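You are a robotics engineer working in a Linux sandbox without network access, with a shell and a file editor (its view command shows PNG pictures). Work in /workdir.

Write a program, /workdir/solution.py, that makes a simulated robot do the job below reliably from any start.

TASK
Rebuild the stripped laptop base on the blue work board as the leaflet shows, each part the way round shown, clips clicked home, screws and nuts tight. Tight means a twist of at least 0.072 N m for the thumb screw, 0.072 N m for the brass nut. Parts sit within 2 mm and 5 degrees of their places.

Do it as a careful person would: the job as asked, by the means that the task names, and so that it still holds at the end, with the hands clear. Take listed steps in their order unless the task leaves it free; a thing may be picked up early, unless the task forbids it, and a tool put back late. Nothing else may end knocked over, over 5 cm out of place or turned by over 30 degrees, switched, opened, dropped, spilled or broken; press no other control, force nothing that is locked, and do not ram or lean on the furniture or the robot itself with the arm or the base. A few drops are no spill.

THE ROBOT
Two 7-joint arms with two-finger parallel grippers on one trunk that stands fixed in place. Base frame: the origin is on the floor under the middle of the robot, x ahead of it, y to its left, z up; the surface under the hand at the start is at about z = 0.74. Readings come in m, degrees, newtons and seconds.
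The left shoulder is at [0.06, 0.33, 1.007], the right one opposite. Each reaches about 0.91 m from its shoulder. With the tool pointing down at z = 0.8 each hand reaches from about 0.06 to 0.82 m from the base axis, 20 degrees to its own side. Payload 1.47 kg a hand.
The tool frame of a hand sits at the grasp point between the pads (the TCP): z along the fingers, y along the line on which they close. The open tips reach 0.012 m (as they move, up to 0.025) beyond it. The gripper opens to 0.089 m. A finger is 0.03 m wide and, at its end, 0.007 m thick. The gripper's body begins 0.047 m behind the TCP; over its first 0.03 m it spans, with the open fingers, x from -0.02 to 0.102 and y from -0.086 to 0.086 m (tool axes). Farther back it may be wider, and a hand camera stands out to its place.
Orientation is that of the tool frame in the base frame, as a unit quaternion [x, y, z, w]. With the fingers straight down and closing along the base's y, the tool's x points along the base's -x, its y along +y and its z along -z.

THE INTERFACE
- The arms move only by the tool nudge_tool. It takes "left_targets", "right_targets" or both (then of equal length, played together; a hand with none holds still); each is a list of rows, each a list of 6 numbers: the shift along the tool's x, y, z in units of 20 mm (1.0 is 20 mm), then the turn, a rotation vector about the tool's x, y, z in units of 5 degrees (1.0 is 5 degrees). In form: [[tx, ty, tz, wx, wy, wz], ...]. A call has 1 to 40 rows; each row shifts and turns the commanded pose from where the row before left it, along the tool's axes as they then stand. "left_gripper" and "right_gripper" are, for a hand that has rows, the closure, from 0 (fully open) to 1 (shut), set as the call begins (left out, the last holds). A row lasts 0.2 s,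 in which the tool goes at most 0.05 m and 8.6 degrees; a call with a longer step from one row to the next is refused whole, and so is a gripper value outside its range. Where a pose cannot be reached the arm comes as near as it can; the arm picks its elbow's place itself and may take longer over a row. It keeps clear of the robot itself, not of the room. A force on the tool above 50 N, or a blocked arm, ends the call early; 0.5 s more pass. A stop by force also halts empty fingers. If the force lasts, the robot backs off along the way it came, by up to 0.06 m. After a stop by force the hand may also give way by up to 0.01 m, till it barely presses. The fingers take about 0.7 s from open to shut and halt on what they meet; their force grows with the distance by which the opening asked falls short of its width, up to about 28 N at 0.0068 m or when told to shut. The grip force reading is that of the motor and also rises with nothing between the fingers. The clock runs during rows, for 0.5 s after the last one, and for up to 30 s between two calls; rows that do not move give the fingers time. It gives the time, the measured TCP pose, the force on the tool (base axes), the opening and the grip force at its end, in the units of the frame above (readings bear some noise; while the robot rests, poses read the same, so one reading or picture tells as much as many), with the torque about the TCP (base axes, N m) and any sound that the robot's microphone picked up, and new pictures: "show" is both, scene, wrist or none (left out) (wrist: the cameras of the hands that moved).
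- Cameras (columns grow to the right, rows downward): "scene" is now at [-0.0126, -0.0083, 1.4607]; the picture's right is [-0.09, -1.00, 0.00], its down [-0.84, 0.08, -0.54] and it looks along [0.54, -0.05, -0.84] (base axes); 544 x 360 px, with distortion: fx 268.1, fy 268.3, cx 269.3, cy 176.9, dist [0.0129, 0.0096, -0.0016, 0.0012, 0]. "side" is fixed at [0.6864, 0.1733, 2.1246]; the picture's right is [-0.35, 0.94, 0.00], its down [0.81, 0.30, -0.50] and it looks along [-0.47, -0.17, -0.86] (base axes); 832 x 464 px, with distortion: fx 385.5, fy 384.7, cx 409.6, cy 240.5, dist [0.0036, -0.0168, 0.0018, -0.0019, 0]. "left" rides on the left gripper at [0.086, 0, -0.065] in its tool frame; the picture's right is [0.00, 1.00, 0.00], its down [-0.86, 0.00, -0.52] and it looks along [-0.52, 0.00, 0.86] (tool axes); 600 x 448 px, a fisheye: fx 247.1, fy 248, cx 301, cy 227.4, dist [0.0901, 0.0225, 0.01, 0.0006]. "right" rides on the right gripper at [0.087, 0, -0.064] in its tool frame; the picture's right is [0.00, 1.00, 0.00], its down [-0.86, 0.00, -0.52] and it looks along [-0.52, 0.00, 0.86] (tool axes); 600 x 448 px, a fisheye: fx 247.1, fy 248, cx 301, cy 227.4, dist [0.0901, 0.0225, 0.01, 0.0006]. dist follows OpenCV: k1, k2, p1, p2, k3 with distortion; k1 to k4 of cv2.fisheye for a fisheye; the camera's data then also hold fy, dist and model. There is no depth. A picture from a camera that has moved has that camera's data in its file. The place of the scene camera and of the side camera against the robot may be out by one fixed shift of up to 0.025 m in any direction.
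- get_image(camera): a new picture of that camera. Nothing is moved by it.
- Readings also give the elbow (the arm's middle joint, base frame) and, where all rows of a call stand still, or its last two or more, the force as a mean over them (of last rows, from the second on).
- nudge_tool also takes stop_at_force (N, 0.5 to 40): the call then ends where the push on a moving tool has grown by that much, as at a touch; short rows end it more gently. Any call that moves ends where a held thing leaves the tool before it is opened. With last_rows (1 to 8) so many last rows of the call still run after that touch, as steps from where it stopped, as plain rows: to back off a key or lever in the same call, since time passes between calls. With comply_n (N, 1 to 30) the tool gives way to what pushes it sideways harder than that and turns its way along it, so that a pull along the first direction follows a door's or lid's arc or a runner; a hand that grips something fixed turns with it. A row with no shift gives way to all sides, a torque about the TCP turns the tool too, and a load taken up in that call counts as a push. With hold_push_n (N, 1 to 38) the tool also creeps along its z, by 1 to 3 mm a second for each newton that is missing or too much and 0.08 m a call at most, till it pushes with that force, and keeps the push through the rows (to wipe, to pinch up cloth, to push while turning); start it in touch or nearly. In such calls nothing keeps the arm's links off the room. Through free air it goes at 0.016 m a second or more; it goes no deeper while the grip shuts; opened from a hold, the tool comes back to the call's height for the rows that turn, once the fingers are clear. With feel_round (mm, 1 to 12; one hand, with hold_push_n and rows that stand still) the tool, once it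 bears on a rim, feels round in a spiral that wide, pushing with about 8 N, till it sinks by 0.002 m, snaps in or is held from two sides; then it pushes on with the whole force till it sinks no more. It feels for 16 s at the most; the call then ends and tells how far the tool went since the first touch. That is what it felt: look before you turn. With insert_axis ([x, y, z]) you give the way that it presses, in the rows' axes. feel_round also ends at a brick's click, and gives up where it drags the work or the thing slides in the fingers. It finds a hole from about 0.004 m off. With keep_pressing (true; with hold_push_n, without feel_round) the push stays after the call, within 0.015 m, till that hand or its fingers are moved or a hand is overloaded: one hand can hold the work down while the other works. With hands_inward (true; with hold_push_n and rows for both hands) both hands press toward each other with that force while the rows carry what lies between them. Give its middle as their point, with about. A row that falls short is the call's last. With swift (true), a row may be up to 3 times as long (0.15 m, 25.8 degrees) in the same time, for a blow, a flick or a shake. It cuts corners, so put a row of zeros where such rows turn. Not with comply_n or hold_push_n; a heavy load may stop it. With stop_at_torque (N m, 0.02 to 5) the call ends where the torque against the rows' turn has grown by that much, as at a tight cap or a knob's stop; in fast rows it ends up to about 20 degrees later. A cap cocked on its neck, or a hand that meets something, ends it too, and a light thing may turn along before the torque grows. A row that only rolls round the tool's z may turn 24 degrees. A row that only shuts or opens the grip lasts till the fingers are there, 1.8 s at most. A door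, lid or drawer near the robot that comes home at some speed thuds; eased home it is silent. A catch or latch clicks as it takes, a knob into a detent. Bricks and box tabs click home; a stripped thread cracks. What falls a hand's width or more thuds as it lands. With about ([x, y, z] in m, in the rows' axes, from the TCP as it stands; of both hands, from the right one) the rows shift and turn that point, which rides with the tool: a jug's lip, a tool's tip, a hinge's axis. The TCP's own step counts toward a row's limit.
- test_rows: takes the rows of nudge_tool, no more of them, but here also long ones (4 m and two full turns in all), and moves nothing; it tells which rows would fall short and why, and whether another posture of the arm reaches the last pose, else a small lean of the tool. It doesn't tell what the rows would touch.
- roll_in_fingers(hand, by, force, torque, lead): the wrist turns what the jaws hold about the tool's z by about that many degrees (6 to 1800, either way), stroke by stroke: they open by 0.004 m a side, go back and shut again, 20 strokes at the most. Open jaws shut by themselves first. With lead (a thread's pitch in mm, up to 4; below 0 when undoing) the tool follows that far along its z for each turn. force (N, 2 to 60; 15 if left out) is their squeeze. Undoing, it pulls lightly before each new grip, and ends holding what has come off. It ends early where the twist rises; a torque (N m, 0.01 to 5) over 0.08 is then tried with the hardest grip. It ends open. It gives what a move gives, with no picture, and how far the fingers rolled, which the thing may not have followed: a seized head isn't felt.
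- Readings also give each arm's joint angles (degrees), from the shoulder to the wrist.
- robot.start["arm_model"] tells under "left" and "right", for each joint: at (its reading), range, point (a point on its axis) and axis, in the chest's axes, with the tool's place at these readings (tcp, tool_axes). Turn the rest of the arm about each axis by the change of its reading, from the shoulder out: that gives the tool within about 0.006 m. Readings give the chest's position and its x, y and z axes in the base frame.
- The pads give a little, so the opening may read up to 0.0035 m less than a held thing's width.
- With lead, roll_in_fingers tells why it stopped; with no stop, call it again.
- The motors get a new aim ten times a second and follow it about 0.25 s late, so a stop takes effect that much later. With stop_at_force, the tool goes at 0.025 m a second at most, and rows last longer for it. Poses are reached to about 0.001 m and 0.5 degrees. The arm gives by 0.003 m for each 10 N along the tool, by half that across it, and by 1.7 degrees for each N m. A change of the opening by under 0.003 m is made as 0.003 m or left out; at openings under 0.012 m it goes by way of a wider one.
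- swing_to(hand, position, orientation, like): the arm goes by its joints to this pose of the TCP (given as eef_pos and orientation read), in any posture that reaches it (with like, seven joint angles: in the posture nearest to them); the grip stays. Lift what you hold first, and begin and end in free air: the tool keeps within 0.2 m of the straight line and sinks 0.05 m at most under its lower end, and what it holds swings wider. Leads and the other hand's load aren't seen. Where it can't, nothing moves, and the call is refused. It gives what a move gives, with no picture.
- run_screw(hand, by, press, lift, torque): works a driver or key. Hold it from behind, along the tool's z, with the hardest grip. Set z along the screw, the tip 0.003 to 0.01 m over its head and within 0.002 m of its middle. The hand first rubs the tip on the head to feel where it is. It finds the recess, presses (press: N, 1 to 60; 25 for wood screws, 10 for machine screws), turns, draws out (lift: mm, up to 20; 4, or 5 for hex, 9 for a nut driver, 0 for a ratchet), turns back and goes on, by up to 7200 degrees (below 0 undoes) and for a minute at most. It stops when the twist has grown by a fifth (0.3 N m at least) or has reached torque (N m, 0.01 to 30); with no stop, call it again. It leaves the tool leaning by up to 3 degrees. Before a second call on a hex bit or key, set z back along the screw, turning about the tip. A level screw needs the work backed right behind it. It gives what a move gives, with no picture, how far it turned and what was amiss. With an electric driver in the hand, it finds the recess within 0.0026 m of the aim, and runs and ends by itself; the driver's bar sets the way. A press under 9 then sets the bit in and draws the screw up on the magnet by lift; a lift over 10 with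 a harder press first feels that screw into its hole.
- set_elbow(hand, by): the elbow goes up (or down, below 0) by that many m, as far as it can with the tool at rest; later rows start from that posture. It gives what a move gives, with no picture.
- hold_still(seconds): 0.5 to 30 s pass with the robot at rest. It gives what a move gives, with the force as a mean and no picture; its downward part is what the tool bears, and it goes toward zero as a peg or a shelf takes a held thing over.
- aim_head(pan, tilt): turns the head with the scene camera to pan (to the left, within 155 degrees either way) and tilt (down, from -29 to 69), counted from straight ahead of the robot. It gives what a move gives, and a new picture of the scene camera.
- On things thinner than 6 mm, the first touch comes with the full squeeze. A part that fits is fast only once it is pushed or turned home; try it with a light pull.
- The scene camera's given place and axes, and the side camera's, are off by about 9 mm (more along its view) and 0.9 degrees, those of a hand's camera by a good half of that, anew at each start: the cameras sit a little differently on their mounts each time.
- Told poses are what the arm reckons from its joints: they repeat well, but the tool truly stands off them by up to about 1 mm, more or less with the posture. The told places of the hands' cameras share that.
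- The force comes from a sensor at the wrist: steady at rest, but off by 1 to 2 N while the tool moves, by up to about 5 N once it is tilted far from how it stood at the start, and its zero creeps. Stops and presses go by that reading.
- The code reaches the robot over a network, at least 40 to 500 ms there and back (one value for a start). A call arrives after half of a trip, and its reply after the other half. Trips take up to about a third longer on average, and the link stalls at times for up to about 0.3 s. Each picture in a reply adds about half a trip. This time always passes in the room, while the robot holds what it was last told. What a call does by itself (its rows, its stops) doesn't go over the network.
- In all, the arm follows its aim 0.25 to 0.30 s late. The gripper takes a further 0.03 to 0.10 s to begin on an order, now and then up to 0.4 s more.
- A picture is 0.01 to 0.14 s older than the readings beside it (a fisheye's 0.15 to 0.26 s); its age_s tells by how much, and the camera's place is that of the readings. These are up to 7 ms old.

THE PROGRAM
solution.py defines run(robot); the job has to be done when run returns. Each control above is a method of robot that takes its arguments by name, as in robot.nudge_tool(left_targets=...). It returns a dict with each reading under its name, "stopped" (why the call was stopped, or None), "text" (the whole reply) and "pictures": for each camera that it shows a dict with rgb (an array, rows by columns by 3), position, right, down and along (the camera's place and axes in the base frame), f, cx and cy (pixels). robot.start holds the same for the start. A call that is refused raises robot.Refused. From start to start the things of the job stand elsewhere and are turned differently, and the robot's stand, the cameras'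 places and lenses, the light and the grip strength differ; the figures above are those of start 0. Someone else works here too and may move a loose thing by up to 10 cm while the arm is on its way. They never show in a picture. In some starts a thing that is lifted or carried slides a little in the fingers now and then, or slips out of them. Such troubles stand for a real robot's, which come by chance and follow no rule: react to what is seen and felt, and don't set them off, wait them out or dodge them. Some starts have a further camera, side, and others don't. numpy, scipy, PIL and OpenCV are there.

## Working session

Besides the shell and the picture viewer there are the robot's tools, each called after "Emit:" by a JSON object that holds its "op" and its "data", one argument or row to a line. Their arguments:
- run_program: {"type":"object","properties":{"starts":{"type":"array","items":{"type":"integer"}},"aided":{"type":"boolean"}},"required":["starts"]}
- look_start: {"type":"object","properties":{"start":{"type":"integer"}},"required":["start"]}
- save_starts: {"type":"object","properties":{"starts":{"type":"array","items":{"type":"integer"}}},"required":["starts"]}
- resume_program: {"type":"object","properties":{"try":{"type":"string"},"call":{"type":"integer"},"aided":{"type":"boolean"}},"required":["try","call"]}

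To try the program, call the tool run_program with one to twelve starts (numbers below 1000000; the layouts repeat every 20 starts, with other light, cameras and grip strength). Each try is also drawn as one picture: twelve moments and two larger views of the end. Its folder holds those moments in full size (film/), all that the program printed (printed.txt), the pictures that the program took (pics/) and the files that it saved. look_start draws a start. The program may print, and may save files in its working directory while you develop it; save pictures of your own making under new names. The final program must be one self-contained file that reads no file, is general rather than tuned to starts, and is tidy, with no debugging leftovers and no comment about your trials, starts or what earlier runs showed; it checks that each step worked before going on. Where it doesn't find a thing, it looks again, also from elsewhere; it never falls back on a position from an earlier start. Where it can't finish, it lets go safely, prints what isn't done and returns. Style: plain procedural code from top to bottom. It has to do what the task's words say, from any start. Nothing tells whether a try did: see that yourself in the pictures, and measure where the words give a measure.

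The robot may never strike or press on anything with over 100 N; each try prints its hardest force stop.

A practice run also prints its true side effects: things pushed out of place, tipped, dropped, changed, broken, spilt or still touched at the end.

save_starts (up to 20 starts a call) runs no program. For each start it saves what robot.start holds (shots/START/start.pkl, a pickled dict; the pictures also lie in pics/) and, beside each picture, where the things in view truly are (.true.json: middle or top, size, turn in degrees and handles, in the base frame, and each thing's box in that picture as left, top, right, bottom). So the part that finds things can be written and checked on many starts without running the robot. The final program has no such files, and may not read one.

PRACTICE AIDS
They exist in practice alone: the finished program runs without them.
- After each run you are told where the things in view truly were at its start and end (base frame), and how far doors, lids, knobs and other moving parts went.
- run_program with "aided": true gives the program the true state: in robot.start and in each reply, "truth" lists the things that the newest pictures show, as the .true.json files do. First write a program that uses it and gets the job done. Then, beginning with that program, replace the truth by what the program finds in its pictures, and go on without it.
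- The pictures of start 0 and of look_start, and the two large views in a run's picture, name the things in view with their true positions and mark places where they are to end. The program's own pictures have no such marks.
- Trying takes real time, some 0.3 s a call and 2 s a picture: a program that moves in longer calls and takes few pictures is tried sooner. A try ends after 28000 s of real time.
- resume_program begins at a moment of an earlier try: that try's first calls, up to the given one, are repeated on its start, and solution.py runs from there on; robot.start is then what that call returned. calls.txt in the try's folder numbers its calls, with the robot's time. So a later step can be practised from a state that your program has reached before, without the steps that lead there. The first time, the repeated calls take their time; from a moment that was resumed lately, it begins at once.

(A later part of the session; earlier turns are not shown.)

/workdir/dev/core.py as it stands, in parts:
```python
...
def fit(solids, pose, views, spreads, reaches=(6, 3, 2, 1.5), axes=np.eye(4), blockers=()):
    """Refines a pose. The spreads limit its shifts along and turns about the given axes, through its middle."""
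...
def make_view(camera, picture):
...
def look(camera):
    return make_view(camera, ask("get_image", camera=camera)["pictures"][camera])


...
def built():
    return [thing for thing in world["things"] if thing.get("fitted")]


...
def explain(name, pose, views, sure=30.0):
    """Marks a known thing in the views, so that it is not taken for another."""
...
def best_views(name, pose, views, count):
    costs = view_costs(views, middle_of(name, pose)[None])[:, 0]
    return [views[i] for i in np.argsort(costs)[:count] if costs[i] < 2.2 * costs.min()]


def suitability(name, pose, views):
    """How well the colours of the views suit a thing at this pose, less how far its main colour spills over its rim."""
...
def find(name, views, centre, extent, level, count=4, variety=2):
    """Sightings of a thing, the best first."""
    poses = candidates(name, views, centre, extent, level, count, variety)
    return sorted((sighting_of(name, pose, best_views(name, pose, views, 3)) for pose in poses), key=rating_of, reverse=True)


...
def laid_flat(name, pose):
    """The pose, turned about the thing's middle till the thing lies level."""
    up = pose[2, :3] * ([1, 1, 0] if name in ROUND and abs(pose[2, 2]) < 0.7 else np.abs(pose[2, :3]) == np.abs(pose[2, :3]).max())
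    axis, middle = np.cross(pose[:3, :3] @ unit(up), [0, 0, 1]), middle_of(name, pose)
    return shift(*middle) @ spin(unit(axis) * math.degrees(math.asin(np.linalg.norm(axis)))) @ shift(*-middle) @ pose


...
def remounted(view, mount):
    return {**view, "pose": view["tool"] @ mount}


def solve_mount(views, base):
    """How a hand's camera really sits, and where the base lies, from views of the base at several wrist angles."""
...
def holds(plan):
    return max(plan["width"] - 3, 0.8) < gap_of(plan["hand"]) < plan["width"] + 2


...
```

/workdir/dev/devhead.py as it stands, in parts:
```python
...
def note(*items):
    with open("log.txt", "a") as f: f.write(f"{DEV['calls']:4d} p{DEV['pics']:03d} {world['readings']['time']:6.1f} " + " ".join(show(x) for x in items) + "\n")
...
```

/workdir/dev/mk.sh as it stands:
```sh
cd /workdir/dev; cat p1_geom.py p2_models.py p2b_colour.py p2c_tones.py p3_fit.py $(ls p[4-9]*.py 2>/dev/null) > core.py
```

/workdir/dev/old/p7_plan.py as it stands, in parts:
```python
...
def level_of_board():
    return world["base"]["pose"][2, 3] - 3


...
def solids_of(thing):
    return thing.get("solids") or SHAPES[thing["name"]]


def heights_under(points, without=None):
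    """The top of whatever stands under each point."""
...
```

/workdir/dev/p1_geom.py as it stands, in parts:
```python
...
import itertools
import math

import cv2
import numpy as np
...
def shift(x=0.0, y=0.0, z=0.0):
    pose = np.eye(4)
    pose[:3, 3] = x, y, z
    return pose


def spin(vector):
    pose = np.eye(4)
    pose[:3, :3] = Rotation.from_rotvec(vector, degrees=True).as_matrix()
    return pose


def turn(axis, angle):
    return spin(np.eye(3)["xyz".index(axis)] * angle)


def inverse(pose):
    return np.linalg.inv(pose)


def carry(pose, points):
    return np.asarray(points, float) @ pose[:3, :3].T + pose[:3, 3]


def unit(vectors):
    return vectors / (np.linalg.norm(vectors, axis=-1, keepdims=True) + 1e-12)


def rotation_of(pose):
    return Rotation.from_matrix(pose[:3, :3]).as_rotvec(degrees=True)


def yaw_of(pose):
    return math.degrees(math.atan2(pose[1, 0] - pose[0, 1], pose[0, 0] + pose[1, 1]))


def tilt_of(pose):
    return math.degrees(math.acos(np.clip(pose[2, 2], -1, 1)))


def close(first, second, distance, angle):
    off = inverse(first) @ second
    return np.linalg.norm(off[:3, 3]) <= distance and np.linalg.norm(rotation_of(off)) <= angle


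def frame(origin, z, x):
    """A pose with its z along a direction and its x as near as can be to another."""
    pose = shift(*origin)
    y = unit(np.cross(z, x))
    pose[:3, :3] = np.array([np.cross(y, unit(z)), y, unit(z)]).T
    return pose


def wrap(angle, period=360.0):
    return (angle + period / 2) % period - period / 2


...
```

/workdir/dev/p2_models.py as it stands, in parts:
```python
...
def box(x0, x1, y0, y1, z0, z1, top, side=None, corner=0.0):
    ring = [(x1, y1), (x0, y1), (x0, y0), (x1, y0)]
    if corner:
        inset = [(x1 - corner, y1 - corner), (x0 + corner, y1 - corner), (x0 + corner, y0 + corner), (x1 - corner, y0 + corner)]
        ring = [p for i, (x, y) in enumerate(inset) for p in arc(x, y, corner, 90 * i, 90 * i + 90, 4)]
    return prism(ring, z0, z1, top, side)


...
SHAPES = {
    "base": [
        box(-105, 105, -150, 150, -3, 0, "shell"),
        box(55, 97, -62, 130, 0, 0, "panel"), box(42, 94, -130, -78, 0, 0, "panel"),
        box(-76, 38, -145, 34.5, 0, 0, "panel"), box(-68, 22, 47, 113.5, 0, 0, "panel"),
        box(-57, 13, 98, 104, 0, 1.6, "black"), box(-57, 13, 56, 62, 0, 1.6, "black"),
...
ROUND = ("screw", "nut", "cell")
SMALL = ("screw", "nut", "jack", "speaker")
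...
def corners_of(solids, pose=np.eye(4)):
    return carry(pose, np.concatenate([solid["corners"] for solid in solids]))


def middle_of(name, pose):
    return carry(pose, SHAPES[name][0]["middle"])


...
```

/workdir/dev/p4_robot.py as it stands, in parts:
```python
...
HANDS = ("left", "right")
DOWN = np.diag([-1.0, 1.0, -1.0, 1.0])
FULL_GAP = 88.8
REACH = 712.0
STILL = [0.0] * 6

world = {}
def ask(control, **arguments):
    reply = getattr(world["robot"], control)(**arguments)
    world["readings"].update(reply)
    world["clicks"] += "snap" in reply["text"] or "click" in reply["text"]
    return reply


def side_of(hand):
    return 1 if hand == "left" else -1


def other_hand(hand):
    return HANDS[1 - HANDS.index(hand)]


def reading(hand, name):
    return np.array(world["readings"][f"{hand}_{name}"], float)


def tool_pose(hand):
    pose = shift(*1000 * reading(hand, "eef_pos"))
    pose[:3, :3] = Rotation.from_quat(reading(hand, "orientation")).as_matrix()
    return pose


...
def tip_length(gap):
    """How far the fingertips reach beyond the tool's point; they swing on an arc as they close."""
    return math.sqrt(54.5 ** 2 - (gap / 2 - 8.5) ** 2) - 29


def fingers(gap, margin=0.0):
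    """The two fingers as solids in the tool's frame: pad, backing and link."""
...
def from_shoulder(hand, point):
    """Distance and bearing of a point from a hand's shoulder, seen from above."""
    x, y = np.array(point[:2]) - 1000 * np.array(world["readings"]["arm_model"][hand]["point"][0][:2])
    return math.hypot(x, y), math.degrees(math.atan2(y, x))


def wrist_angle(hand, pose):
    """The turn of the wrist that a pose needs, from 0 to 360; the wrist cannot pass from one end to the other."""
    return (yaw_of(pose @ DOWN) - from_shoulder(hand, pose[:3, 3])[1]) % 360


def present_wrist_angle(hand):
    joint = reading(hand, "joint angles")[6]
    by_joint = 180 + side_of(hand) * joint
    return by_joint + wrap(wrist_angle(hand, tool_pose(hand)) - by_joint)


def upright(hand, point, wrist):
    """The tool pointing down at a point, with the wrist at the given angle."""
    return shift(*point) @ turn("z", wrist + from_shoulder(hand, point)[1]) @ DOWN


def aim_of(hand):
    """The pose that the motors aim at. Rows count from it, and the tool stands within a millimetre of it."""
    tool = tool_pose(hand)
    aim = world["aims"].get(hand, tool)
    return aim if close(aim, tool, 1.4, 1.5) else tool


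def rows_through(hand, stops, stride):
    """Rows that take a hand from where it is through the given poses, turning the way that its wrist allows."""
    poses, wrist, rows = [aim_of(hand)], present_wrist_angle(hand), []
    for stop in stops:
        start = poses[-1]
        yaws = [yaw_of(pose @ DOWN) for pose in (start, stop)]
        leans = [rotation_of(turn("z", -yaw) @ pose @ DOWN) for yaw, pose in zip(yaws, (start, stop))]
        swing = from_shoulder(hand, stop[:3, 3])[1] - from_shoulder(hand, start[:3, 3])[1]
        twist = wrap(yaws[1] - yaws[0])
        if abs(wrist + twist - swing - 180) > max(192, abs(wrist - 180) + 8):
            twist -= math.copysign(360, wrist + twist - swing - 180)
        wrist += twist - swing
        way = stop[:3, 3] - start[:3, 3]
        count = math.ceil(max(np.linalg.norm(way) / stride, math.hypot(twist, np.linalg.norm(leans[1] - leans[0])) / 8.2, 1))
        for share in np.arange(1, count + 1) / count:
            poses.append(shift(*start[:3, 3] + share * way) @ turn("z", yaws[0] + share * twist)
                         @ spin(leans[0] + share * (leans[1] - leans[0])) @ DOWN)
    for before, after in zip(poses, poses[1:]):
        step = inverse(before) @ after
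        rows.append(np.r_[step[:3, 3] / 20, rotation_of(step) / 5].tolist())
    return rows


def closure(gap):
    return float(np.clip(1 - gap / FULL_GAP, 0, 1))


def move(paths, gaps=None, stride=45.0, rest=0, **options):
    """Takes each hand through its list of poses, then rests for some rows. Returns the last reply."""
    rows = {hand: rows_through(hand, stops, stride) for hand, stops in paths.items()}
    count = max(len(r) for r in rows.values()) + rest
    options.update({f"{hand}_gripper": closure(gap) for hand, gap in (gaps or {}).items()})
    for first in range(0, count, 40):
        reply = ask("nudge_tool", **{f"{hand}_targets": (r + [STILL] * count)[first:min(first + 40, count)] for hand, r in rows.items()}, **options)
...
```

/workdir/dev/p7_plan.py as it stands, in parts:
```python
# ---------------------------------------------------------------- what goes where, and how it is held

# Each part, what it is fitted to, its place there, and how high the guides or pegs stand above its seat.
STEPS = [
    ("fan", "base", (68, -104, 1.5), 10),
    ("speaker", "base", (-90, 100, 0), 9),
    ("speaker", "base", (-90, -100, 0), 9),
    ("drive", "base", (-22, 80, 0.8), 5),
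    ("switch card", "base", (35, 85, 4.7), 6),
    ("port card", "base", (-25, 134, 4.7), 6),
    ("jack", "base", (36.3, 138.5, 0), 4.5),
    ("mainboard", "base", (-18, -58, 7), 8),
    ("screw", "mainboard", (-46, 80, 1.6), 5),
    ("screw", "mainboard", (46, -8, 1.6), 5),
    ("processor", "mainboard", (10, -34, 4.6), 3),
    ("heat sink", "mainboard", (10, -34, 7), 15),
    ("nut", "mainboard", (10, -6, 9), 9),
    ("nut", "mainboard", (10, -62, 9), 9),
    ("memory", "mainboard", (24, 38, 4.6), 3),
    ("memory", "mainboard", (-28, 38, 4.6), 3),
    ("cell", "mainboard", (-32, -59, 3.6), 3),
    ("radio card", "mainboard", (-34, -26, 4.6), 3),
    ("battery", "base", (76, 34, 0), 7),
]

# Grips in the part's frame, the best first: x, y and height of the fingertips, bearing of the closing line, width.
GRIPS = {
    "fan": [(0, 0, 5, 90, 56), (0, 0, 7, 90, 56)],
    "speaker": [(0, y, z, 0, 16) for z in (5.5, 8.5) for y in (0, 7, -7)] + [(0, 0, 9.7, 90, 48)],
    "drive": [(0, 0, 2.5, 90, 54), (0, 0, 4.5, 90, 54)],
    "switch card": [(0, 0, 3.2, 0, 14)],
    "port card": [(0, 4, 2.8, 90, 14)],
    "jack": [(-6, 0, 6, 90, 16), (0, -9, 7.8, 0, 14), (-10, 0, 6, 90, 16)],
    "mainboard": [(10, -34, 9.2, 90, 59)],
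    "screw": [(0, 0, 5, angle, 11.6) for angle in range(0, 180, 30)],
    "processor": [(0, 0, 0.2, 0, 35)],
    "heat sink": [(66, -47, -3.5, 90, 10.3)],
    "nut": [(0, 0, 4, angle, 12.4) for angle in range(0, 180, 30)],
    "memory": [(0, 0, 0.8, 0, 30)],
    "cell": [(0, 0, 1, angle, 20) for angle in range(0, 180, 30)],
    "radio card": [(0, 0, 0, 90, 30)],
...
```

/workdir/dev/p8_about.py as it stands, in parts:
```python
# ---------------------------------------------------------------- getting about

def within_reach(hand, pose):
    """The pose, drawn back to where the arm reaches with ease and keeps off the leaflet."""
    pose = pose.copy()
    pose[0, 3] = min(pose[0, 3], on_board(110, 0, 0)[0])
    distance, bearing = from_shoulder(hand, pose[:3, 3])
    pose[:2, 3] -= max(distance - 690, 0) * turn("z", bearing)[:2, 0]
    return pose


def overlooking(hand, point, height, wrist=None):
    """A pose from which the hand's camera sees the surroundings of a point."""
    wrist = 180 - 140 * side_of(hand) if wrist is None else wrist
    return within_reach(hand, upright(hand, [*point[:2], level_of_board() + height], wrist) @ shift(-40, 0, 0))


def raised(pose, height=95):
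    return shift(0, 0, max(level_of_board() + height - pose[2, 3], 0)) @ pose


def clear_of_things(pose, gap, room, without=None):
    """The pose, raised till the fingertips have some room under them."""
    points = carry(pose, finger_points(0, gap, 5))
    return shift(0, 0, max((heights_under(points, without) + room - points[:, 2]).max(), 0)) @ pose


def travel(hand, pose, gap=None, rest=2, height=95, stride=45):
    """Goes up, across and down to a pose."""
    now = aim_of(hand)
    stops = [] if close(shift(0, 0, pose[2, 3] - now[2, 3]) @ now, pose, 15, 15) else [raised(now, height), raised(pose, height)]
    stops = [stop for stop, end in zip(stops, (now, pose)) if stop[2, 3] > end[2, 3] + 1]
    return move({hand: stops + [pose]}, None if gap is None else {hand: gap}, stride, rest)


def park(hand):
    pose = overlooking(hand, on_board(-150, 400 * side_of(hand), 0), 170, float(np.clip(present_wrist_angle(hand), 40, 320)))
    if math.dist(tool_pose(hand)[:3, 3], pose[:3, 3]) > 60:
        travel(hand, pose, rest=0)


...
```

```bash
cd /workdir/dev; python - <<'EOF'
s=open('p1_geom.py').read()
s=s.replace("import math\n","import math\nimport re\n")
open('p1_geom.py','w').write(s)

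s=open('p4_robot.py').read()
head=s[:s.index("def aim_of(hand):")]
head=head.replace('''    world["clicks"] += "snap" in reply["text"] or "click" in reply["text"]
''','''    world["snaps"] += "snap" in reply["text"] or "click" in reply["text"]
    world["aims"].pop(arguments.get("hand"), None)
''').replace("STILL = [0.0] * 6\n","")
tail='''def aim_of(hand):
    """The pose that the motors aim at. Rows count from it, and the tool stands within a millimetre of it."""
    return world["aims"].get(hand, tool_pose(hand))


def aim_after(hand, poses, text):
    """Where the motors aim after a call that was to go through these poses."""
    tool, aim = tool_pose(hand), poses[-1]
    if "row's line" in text:
        row = min(int(re.search(r"stopped in row (\\d+)", text)[1]), len(poses) - 1)
        way = unit((poses[row] - poses[row - 1])[:3, 3])
        aim = shift(*way * (way @ (tool - poses[row])[:3, 3])) @ poses[row]
        return aim if close(aim, tool, 2, 2) else tool
    if "stopped" in text or "out of reach" in text:
        return tool
    if np.linalg.norm(reading(hand, "force")) > 3 or not close(poses[-3:][0], aim, 10, 4):
        return aim if close(aim, tool, 6, 4) else tool
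    off = inverse(aim) @ tool
    return aim @ shift(*0.25 * off[:3, 3]) @ spin(0.25 * rotation_of(off)) if close(aim, tool, 1.4, 1.5) else tool


def play(poses, **options):
    """One call: each hand goes from its aim, the first of its poses, through the others, one row for each."""
    for hand, mine in poses.items():
        steps = [inverse(before) @ after for before, after in zip(mine, mine[1:])]
        options[f"{hand}_targets"] = [np.round(np.r_[step[:3, 3] / 20, rotation_of(step) / 5], 6).tolist() for step in steps]
    reply = ask("nudge_tool", **options)
    for hand, mine in poses.items():
        world["aims"][hand] = tool_pose(hand) if "hold_push_n" in options else aim_after(hand, mine, reply["text"])
    return reply


def poses_through(hand, stops, stride):
    """Poses a row apart that lead from a hand's aim through the given stops, turning the way that its wrist allows."""
    poses, wrist = [aim_of(hand)], present_wrist_angle(hand)
    for stop in stops:
        start = poses[-1]
        yaws = [yaw_of(pose @ DOWN) for pose in (start, stop)]
        leans = [rotation_of(turn("z", -yaw) @ pose @ DOWN) for yaw, pose in zip(yaws, (start, stop))]
        swing = from_shoulder(hand, stop[:3, 3])[1] - from_shoulder(hand, start[:3, 3])[1]
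        twist = wrap(yaws[1] - yaws[0])
        if abs(wrist + twist - swing - 180) > max(192, abs(wrist - 180) + 8):
            twist -= math.copysign(360, wrist + twist - swing - 180)
        wrist += twist - swing
        way = stop[:3, 3] - start[:3, 3]
        count = math.ceil(max(np.linalg.norm(way) / stride, math.hypot(twist, np.linalg.norm(leans[1] - leans[0])) / 8.2, 1))
        for share in np.arange(1, count + 1) / count:
            poses.append(shift(*start[:3, 3] + share * way) @ turn("z", yaws[0] + share * twist)
                         @ spin(leans[0] + share * (leans[1] - leans[0])) @ DOWN)
    return poses


def closure(gap):
    return float(np.clip(1 - gap / FULL_GAP, 0, 1))


def move(paths, gaps=None, stride=45.0, rest=0, **options):
    """Takes each hand through its list of stops, then rests for some rows. Returns the last reply."""
    poses = {hand: poses_through(hand, stops, stride) for hand, stops in paths.items()}
    count = max(len(mine) for mine in poses.values()) + rest
    poses = {hand: mine + mine[-1:] * (count - len(mine)) for hand, mine in poses.items()}
    options.update({f"{hand}_gripper": closure(gap) for hand, gap in (gaps or {}).items()})
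    for first in range(0, count - 1, 40):
        reply = play({hand: mine[first:first + 41] for hand, mine in poses.items()}, **options)
        if reply["stopped"] or "out of reach" in reply["text"]:
            break
    return reply


def stay(hand, rows, **options):
    return play({hand: [aim_of(hand)] * (rows + 1)}, **options)


def set_gap(hand, gap):
    return stay(hand, 1, **{f"{hand}_gripper": closure(gap)})


def advance(hand, pose, force, stride=2.0):
    """Goes toward a pose till it meets a force. Returns how far short of the pose it ended."""
    move({hand: [pose]}, stride=stride, stop_at_force=force)
    return float((pose[:3, 3] - tool_pose(hand)[:3, 3]) @ pose[:3, 2])


def withdraw(hand, distance, rest=0):
    move({hand: [aim_of(hand) @ shift(0, 0, -distance)]}, stride=8, rest=rest)


def pushed(hand, pose, depth):
    """The aim that presses straight down from a pose; under load the arm also gives outward, away from its shoulder."""
    outward = turn("z", from_shoulder(hand, pose[:3, 3])[1])[:3, 0]
    return shift(*-depth * (0.5 * outward + [0, 0, 1])) @ pose


def raise_elbow(hand):
    """Brings the elbow back over the line from shoulder to hand, if it has swung out."""
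    distance, bearing = from_shoulder(hand, 1000 * reading(hand, "elbow"))
    aside = distance * math.sin(math.radians(bearing - from_shoulder(hand, tool_pose(hand)[:3, 3])[1]))
    if abs(aside) > 130 and tilt_of(tool_pose(hand) @ DOWN) < 30:
        before = tool_pose(hand)
        ask("set_elbow", hand=hand, by=0.3)
        note("elbow", hand, aside, reading(hand, "elbow"), reading(hand, "joint angles"), inverse(before) @ tool_pose(hand))


def swing(hand, pose):
    """Goes by the joints to a pose in free air, with the elbow above the line from shoulder to hand."""
    side = side_of(hand)
    like = [-side * from_shoulder(hand, pose[:3, 3])[1], 5, 0, 110, 0, 65, side * (wrist_angle(hand, pose) - 180)]
    try:
        ask("swing_to", hand=hand, position=(pose[:3, 3] / 1000).tolist(),
            orientation=Rotation.from_matrix(pose[:3, :3]).as_quat().tolist(), like=like)
    except world["robot"].Refused:
        move({hand: [pose]})


'''
head=head.replace('''swing = from_shoulder''','''sweep = from_shoulder''')
tail=tail.replace("swing = from_shoulder","sweep = from_shoulder").replace("twist - swing","twist - sweep")
open('p4_robot.py','w').write(head+tail)

s=open('p7_plan.py').read()
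s='''# ---------------------------------------------------------------- what goes where, and how it is held

# The leaflet's steps: each part, what it is fitted to, and its place there.
STEPS = [
    ("fan", "base", (68, -104, 1.5)),
    ("speaker", "base", (-90, 100, 0)),
    ("speaker", "base", (-90, -100, 0)),
    ("drive", "base", (-22, 80, 0.8)),
    ("switch card", "base", (35, 85, 4.7)),
    ("port card", "base", (-25, 134, 4.7)),
    ("jack", "base", (36.3, 138.5, 0)),
    ("mainboard", "base", (-18, -58, 7)),
    ("screw", "mainboard", (-46, 80, 1.6)),
    ("screw", "mainboard", (46, -8, 1.6)),
    ("processor", "mainboard", (10, -34, 4.6)),
    ("heat sink", "mainboard", (10, -34, 8.7)),
    ("nut", "mainboard", (10, -6, 9)),
    ("nut", "mainboard", (10, -62, 9)),
    ("memory", "mainboard", (24, 38, 4.6)),
    ("memory", "mainboard", (-28, 38, 4.6)),
    ("cell", "mainboard", (-32, -59, 3.6)),
    ("radio card", "mainboard", (-34, -26, 4.6)),
    ("battery", "base", (76, 34, 0)),
]

# How a part is lowered: the height of its guides or pegs over the seat, the force that ends the way down,
# and the greatest height over the seat at which it is let go.
ENTRIES = {
    "fan": (10, 9, 1.5), "speaker": (9, 7, 1.5), "drive": (5, 9, 2.6), "switch card": (6, 7, 1.5), "port card": (6, 7, 1.5),
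    "jack": (4.5, 9, 3), "mainboard": (8, 7, 1.8), "screw": (6, 4, 3.2), "processor": (6, 4, 6), "heat sink": (14, 4, 3),
    "nut": (9, 4, 5.8), "memory": (3, 6, 1.8), "cell": (4.5, 4, 4.5), "radio card": (3.5, 4, 3.5), "battery": (7, 9, 2.6),
}

# Grips in the part's frame, the best first: x, y and height of the fingertips, bearing of the closing line, width.
GRIPS = {
    "fan": [(0, 0, 6, 90, 56)],
    "speaker": [(0, y, z, 0, 16) for z in (5.5, 8.5) for y in (0, 7, -7)] + [(0, 0, 9.7, 90, 48)],
    "drive": [(0, 0, 2.5, 90, 54), (0, 0, 4.5, 90, 54)],
    "switch card": [(0, 0, 3.2, 0, 14)],
    "port card": [(0, 4, 2.8, 90, 14)],
    "jack": [(-6, 0, 6, 90, 16), (0, -9, 7.8, 0, 14), (-10, 0, 6, 90, 16)],
    "mainboard": [(10, -34, 9.2, 90, 59)],
    "screw": [(0, 0, 6, 0, 12.3)],
    "processor": [(0, 0, -1.5, 0, 35)],
    "heat sink": [(66, -47, -3.5, 90, 10.3)],
    "nut": [(0, 0, 4, 0, 12.4)],
    "memory": [(0, 0, 0.5, 0, 30)],
    "cell": [(0, 3, -0.3, 0, 20)],
    "radio card": [(0, 0, -0.3, 90, 30)],
    "battery": [(0, y, 9, 0, 48) for y in (0, 15, -15)],
}

# The turns about its upright axis with which a part fits equally well, with room for the fingers.
TURNS = {"speaker": (0, 180), "screw": range(0, 360, 30), "nut": range(0, 360, 30)}

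# Where the fingertips press a part home: bearing of the closing line, gap, and height of the part's top.
# The drive is pressed at its edges only.
PRESSES = {
    "fan": (90, 38, 10), "drive": (90, 46, 8), "jack": (0, 0, 13), "processor": (0, 0, 2.7), "memory": (90, 20, 4.2),
    "cell": (90, 0, 3.2), "radio card": (0, 0, 2.9), "battery": (90, 60, 18), "speaker": (90, 30, 13),
}

CLIPPED = ("fan", "drive", "jack", "memory", "cell", "radio card", "battery")

# How far down the fingertips go, over the seat, to turn a threaded part.
THREADED = {"screw": 3, "nut": 8}

# Parts that are held too lightly to be rubbed about on their seats.
LIGHTLY_HELD = ("processor", "heat sink", "cell", "radio card")

# How far above the board each part is likely to lie, on its pad.
RESTS = {"mainboard": 14, "memory": 8, "port card": 8, "switch card": 8, "processor": 8, "radio card": 8, "cell": 8}

# In a hand-over, how far a thing's top stands out of the one hand, and how much of that the other takes.
OFFERED, TAKEN = 5.0, 3.8


def on_board(x, y, z):
    return carry(world["board"]["pose"], [x, y, z])


def host_of(step):
    return next(thing for thing in built() if thing["name"] == step[1])


def seat_of(step):
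    return host_of(step)["pose"] @ shift(*step[2])


def all_but(thing):
    return [other for other in world["things"] if other is not thing]


def finger_points(width, gap, margin):
    """Points on the space that the fingertips sweep as they close from a gap to a width, and on the gripper's body."""
    xs = np.linspace(-15 - margin, 15 + margin, 13)
    ys = np.linspace(width / 2 + 1, gap / 2 + 7 + margin, 6)
    tip = tip_length(width)
    points = [(x, y, tip) for x in xs for y in ys] + [(x, y, tip - back) for x in xs[[0, -1]] for y in ys for back in (5, 10, 20, 30)]
    return np.array([(x, side * y, z) for x, y, z in points + [(102, 30, -45), (0, 86, -45)] for side in (1, -1)])


def crowding(tool, width, gap, obstacles):
    """A cost for fingers that would come down on or close to something."""
    cost = 0.0
    for margin, weight in ((0.5, 30), (2.5, 2)):
        points = carry(tool, finger_points(width, gap, margin))
        depths = heights_under(points, obstacles) + 0.2 - points[:, 2]
        cost += weight * (np.clip(depths.max(), 0, 1) + np.mean(np.clip(depths, 0, 4)))
    return cost


def strain(hand, tool):
    """A cost for a pose at or beyond the limits of an arm, or with the camera near the leaflet."""
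    distance = from_shoulder(hand, tool[:3, 3] - 150 * tool[:3, 2] * [1, 1, 0])[0]
    beyond = carry(inverse(world["board"]["pose"]) @ tool, [110, 0, -65])[0] - 200
    return (2 * max(distance - REACH, 0) + 0.02 * max(distance - 600, 0) + 0.04 * max(230 - distance, 0)
            + 5 * max(abs(wrist_angle(hand, tool) - 180) - 168, 0) + max(beyond, 0))


def effort(hand, tool):
    return strain(hand, tool) + abs(wrist_angle(hand, tool) - present_wrist_angle(hand)) / 90


def grip_pose(grip, flip):
    """The tool's pose in the frame of the part that it holds."""
    x, y, tip, bearing, width = grip
    return shift(x, y, tip + tip_length(width - 1)) @ turn("z", bearing + 90 + flip) @ DOWN


def best_turn(name, hand, seat, held, wrist):
    """The cost and the turn of the best way for a hand to bring a part on to its seat."""
    ends = {angle: seat @ turn("z", angle) @ held for angle in TURNS.get(name, (0,))}
    return min((strain(hand, end) + abs(wrist_angle(hand, end) - wrist) / 90, angle) for angle, end in ends.items())


def upright_plans(thing, seat, hand):
    """Ways to take a thing from above: to put it on its seat, or else to move it to where it is better had."""
    name = thing["name"]
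    spins = range(0, 360, 30) if name in ROUND else [0]
    for angle, (rank, grip), flip in itertools.product(spins, enumerate(GRIPS[name]), (0, 180)):
        pose, held = thing["pose"] @ turn("z", angle), grip_pose(grip, flip)
        cost = best_turn(name, hand, seat, held, wrist_angle(hand, pose @ held))[0]
        yield {"pose": pose, "held": held, "width": grip[4], "purpose": "put" if cost < 25 else "move", "cost": min(cost, 25) + 0.6 * rank}
        for along in (-9, 9) if name in SMALL + ROUND else ():
            yield {"pose": pose, "held": held @ shift(along, 0, 0), "width": grip[4], "purpose": "move", "cost": 26 + 0.6 * rank}


def fallen_plans(thing):
    """Ways to take a fallen thing: with its top standing out for the other hand, or else just to move it."""
    name, pose = thing["name"], thing["pose"]
    down = -laid_flat(name, pose)[2, :3]
    inverted = down[2] > 0.5
    for angle in range(0, 360, 30 if inverted and name in ROUND else 90):
        axes = frame([0, 0, 0], down, [1, 0, 0] if inverted else [0, 0, -1]) @ turn("z", angle)
        corners = corners_of(SHAPES[name], inverse(axes))
        low, high = corners.min(0), corners.max(0)
        middle, size = (low + high) / 2, high - low
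        rises = [rise for rise in (2.2, 4.2, 8.5) if rise < max(size[2] * (0.45 if name in ROUND else 0.65), 3)]
        places = [(middle[0] + along, rise, "move", 25 + rise / 3 + 3 * (angle % 180 > 0)) for along in (0, -9, 9) for rise in rises]
        if inverted:
            places.append((middle[0], OFFERED, "hand over", 0))
        elif angle == 0:
            places += [(low[0] + OFFERED + 15, rise, "hand over", rise / 3) for rise in rises]
        for x, rise, purpose, cost in places if size[1] < FULL_GAP - 4 else ():
            held = axes @ shift(x, middle[1], high[2] - rise - tip_length(size[1] - 1))
            yield {"pose": pose, "held": held, "width": size[1], "purpose": purpose, "cost": cost}


def plan_grasp(thing, seat, hands):
    """The best way to take a thing, with room for the fingers, and not one that has just failed."""
    plans, best = [], None
    for hand in hands:
        for plan in upright_plans(thing, seat, hand) if tilt_of(thing["pose"]) < 45 else fallen_plans(thing):
            tool = plan["pose"] @ plan["held"]
            plans.append({**plan, "hand": hand, "tool": tool, "cost": plan["cost"] + effort(hand, tool)})
    obstacles = [other for other in all_but(thing) if math.dist(other["pose"][:2, 3], thing["pose"][:2, 3]) < 300]
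    for plan in sorted(plans, key=lambda plan: plan["cost"]):
        for play_room, extra in ((9, 0), (6, 0.7), (3.5, 2.5)):
            gap = min(plan["width"] + play_room, FULL_GAP)
            cost = plan["cost"] + extra + sum(5 + 5 * (gap > failed_gap - 0.5) for failed, failed_gap in thing["failed"] if close(plan["tool"], failed, 2.5, 20))
            if best is None or cost < best["cost"]:
                cost += crowding(plan["tool"], plan["width"], gap, obstacles)
                if best is None or cost < best["cost"]:
                    best = {**plan, "cost": cost, "gap": gap}
    return best


def free_place(thing, hand, seat):
    """A point on the board with room round it for a thing and the fingers, within reach of both hands and near a seat."""
    hulls = [cv2.convexHull(corners_of(solids_of(other), other["pose"])[:, :2].astype(np.float32)) for other in all_but(thing)]
    needed = 35 + max(solid["radius"] + np.linalg.norm(solid["middle"][:2]) for solid in SHAPES[thing["name"]])

    def cost(point):
        room = min(-cv2.pointPolygonTest(hull, tuple(point[:2]), True) for hull in hulls)
        strains = [strain(h, upright(h, point, 180)) for h in HANDS]
        return max(needed - room, 0) + strains[HANDS.index(hand)] + min(sum(strains), 15) + 0.03 * math.dist(point, seat[:3, 3])

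    return min((on_board(x, y, -3) for x in range(-165, 91, 15) for y in range(-390, 400, 15)), key=cost)


'''
open('p7_plan.py','w').write(s)

open('p8_about.py','w').write('''# ---------------------------------------------------------------- getting about

def within_reach(hand, pose, nearest=230):
    """The pose, moved to where the arm reaches with ease and keeps off the leaflet."""
    pose = pose.copy()
    pose[0, 3] = min(pose[0, 3], on_board(110, 0, 0)[0])
    distance, bearing = from_shoulder(hand, pose[:3, 3])
    pose[:2, 3] += (np.clip(distance, nearest, 690) - distance) * turn("z", bearing)[:2, 0]
    return pose


def overlooking(hand, point, height, wrist=None):
    """A pose from which the hand's camera sees the surroundings of a point."""
    wrist = 180 - 140 * side_of(hand) if wrist is None else wrist
    return within_reach(hand, upright(hand, [*point[:2], level_of_board() + height], wrist) @ shift(-40, 0, 0), 290)


def raised(pose, height):
    return shift(0, 0, max(level_of_board() + height - pose[2, 3], 0)) @ pose


def clear_of_things(pose, gap, room):
    """The pose, raised till the fingertips have some room under them."""
    points = carry(pose, finger_points(0, gap, 5))
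    return shift(0, 0, max((heights_under(points, world["things"]) + room - points[:, 2]).max(), 0)) @ pose


def easy_wrist(hand):
    return float(np.clip(present_wrist_angle(hand), 40, 320))


def travel(hand, pose, gap=None, rest=2, height=85, stride=45):
    """Goes up, across and down to a pose; if the arm's posture is in the way, it takes a better one and tries again."""
    for attempt in range(2):
        now = aim_of(hand)
        stops = [] if close(shift(0, 0, pose[2, 3] - now[2, 3]) @ now, pose, 15, 15) else [raised(now, height), raised(pose, height)]
        stops = [stop for stop, end in zip(stops, (now, pose)) if stop[2, 3] > end[2, 3] + 1]
        reply = move({hand: stops + [pose]}, None if gap is None else {hand: gap}, stride, rest)
        if attempt or close(tool_pose(hand), pose, 5, 3) or "left the tool" in reply["text"]:
            break
        note("TRAVEL failed", inverse(pose) @ tool_pose(hand), reading(hand, "joint angles"))
        move({hand: [raised(tool_pose(hand), height + 75)]})
        swing(hand, within_reach(hand, upright(hand, raised(tool_pose(hand), height + 75)[:3, 3], easy_wrist(hand)), 350))
    raise_elbow(hand)


def parking_pose(hand, wrist, height=150):
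    return upright(hand, [400, 520 * side_of(hand), level_of_board() + height], wrist)


def park(hand):
    pose = parking_pose(hand, easy_wrist(hand))
    if math.dist(tool_pose(hand)[:3, 3], pose[:3, 3]) > 60:
        travel(hand, pose, rest=0)


# ---------------------------------------------------------------- learning where everything is

def find_base(views):
    sightings = [s for view in views for s in find("base", [view], (500, 0), (250, 400), 745, 3)]
    return max((s for s in sightings if s["rating"] > 1.5), key=rating_of, default=None)


def locate_base():
    """Finds the base in the first pictures, or else from higher up and farther back. Tells whether it did."""
    pictures = world["robot"].start["pictures"]
    base = find_base([make_view(hand, pictures[hand]) for hand in HANDS])
    for x, y in ((400, 150), (330, 200), (470, 130)):
        if base is None:
            move({hand: [shift(x, y * side_of(hand), 1040) @ DOWN] for hand in HANDS}, rest=2)
            base = find_base([look(hand) for hand in HANDS])
    if base is not None:
        note("base", base["pose"], base["rating"])
        base.update(pose=shift(*base["pose"][:3, 3]) @ turn("z", yaw_of(base["pose"])), fitted=True)
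        world.update(base=base, things=[base], board={"name": "board", "pose": base["pose"]})
    return base is not None


def survey_middle(hand):
    views = []
    for x, y in ((-150, 70 * side_of(hand)), (-20, 0)):
        travel(hand, overlooking(hand, on_board(x, y, 0), 145), FULL_GAP)
        views.append(look(hand))
    return views


def survey_ends():
    """Pictures of both ends of the board, taken with both hands at once."""
    views = []
    for x, y in ((-160, 400), (-160, 240), (-50, 240), (50, 240), (50, 400), (-50, 400)):
        move({hand: [overlooking(hand, on_board(x, y * side_of(hand), 0), 145)] for hand in HANDS}, dict.fromkeys(HANDS, FULL_GAP), rest=1)
        views += [look(hand) for hand in HANDS]
    return views


def calibrate(hand):
    """Looks at the bare base from many sides and touches its floor, to learn how the hand's camera sits.

    Returns two wide views of the base's surroundings, or None if the pictures don't agree."""
    views = survey_middle(hand)
    sightings = find("base", views[-1:], on_board(0, 0, 0)[:2], (30, 30), level_of_board(), 1) or [world["base"]]
    base = fit(SHAPES["base"], sightings[0]["pose"], views, [9, 9, 9, 0.1, 0.1, 2], (12, 6, 3, 2))[0]
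    for wrist in (140, 55, -30):
        move({hand: [upright(hand, carry(base, [-20, -55, 60]), 180 - side_of(hand) * wrist)]}, {hand: 0}, rest=2)
        views.append(look(hand))
    mount, base, agreement = solve_mount(views, base)
    note("mount", hand, mount[:3, 3], base, agreement)
    if agreement < 0.3:
        return None
    pose = tool_pose(hand)
    pose[:2, 3] = carry(base, [-20, -55, 0])[:2]
    advance(hand, pose @ shift(0, 0, 60), 4)
    rise = tool_pose(hand)[2, 3] - tip_length(0) + 0.3 - carry(base, [-20, -55, 0])[2]
    world["mounts"][hand] = shift(0, 0, -rise) @ mount
    world["base"]["pose"] = world["board"]["pose"] = shift(0, 0, rise) @ base
    note("calibrated", hand, rise, world["base"]["pose"])
    travel(hand, parking_pose(hand, 180 - 140 * side_of(hand)), rest=0)
    return [remounted(view, world["mounts"][hand]) for view in views[:2]]


def buried(sighting):
    """Whether a small thing would lie in or under a loose thing of another kind."""
    name = sighting["name"]
    points = middle_of(name, sighting["pose"]) + [(3, 0, 0), (-3, 0, 0), (0, 3, 0), (0, -3, 0)]
    loose = [thing for thing in world["things"] if thing["name"] not in (name, "support") and not thing.get("fitted")]
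    return name in SMALL and bool(np.any(heights_under(points, loose) > np.maximum(points[:, 2], level_of_board() + 1)))


def search(name, views, count, centre=None):
    """Adds the likeliest things of a kind to what is known: from near a point, or from all over the board."""
    centre, extent = (on_board(-45, 0, 0), (185, 470)) if centre is None else (centre, (125, 125))
    sightings, found = find(name, views, centre[:2], extent, level_of_board() + RESTS.get(name, 0), 2 + 3 * count), []
    for sighting in sightings:
        sighting.update(rating=sighting["rating"] - 1.5 * buried(sighting), failed=[])
    for _ in range(count):
        best = max(sightings, key=rating_of, default=None)
        if best and best["rating"] > 1.5:
            found.append(best)
            note("found", name, best["pose"], best["rating"])
            explain(name, best["pose"], views, 300)
            sightings = [s for s in sightings if s is not best and (
                math.dist(middle_of(name, s["pose"]), middle_of(name, best["pose"])) > 3 * SHAPES[name][0]["radius"]
                or suitability(name, s["pose"], best_views(name, s["pose"], views, 3)) > 0.3)]
    world["things"] += found
    return found


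def pad_under(thing):
    """The pad that a part lies on at first, and that stays behind as an obstacle."""
    corners = 0.7 * SHAPES[thing["name"]][0]["corners"]
    low, high = corners.min(0), corners.max(0)
    return {"name": "support", "pose": thing["pose"].copy(), "solids": [box(low[0], high[0], low[1], high[1], -20, -0.5, "pink")]}


def take_stock():
    """Finds the base, calibrates both hand cameras on it, and finds the parts. Tells whether it could."""
    if not locate_base():
        return False
    for hand in HANDS:
        swing(hand, parking_pose(hand, 180 - 140 * side_of(hand), 200))
    views = []
    for hand in HANDS:
        wide = calibrate(hand) or calibrate(hand)
        if wide is None:
            return False
        views += wide
    views += survey_ends()
    for view in views:
        view.pop("usual", None)
    world["board"]["pose"] = fit(SHAPES["board"], world["board"]["pose"], views, [2, 2, 0.01, 0.01, 0.01, 0.5], (5, 3, 2, 1.5))[0]
    explain("base", world["base"]["pose"], views, 3000)
    for name in ("mainboard", "battery", "drive", "fan", "heat sink", "foam", "memory", "port card", "switch card",
                 "processor", "radio card", "cell", "speaker", "nut", "jack", "sticker", "screw", "pad"):
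        for thing in search(name, views, max(1, sum(step[0] == name for step in STEPS))):
            if name in RESTS:
                world["things"].append(pad_under(thing))
    return True


def account_for(views, sought=None):
    """Marks the known things in the views: all of them, or those near a thing that is sought."""
    for other, view in itertools.product(all_but(sought), views):
        if other["name"] in SHAPES:
            if sought is None or math.dist(other["pose"][:2, 3], sought["pose"][:2, 3]) < 60 + SHAPES[other["name"]][0]["radius"]:
                explain(other["name"], other["pose"], [view], 30 if sought else 100)
    return views


def look_for(name, point=None):
    """Looks for a missing part round the point where it was last, then everywhere. Returns a list of what it found."""
    if point is not None:
        hand = min(HANDS, key=lambda hand: from_shoulder(hand, point)[0])
        park(other_hand(hand))
        views = []
        for offset in ((-50, -60, 0), (-50, 60, 0), (50, 60, 0), (50, -60, 0)):
            travel(hand, overlooking(hand, point + offset, 125, easy_wrist(hand)), FULL_GAP)
            views.append(look(hand))
        found = search(name, account_for(views), 1, point)
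        if found:
            return found
    views = []
    for hand in HANDS:
        park(other_hand(hand))
        views += survey_middle(hand)
    park(hand)
    return search(name, account_for(views + survey_ends()), 1)


''')
EOF
```

```text
(no output)
```

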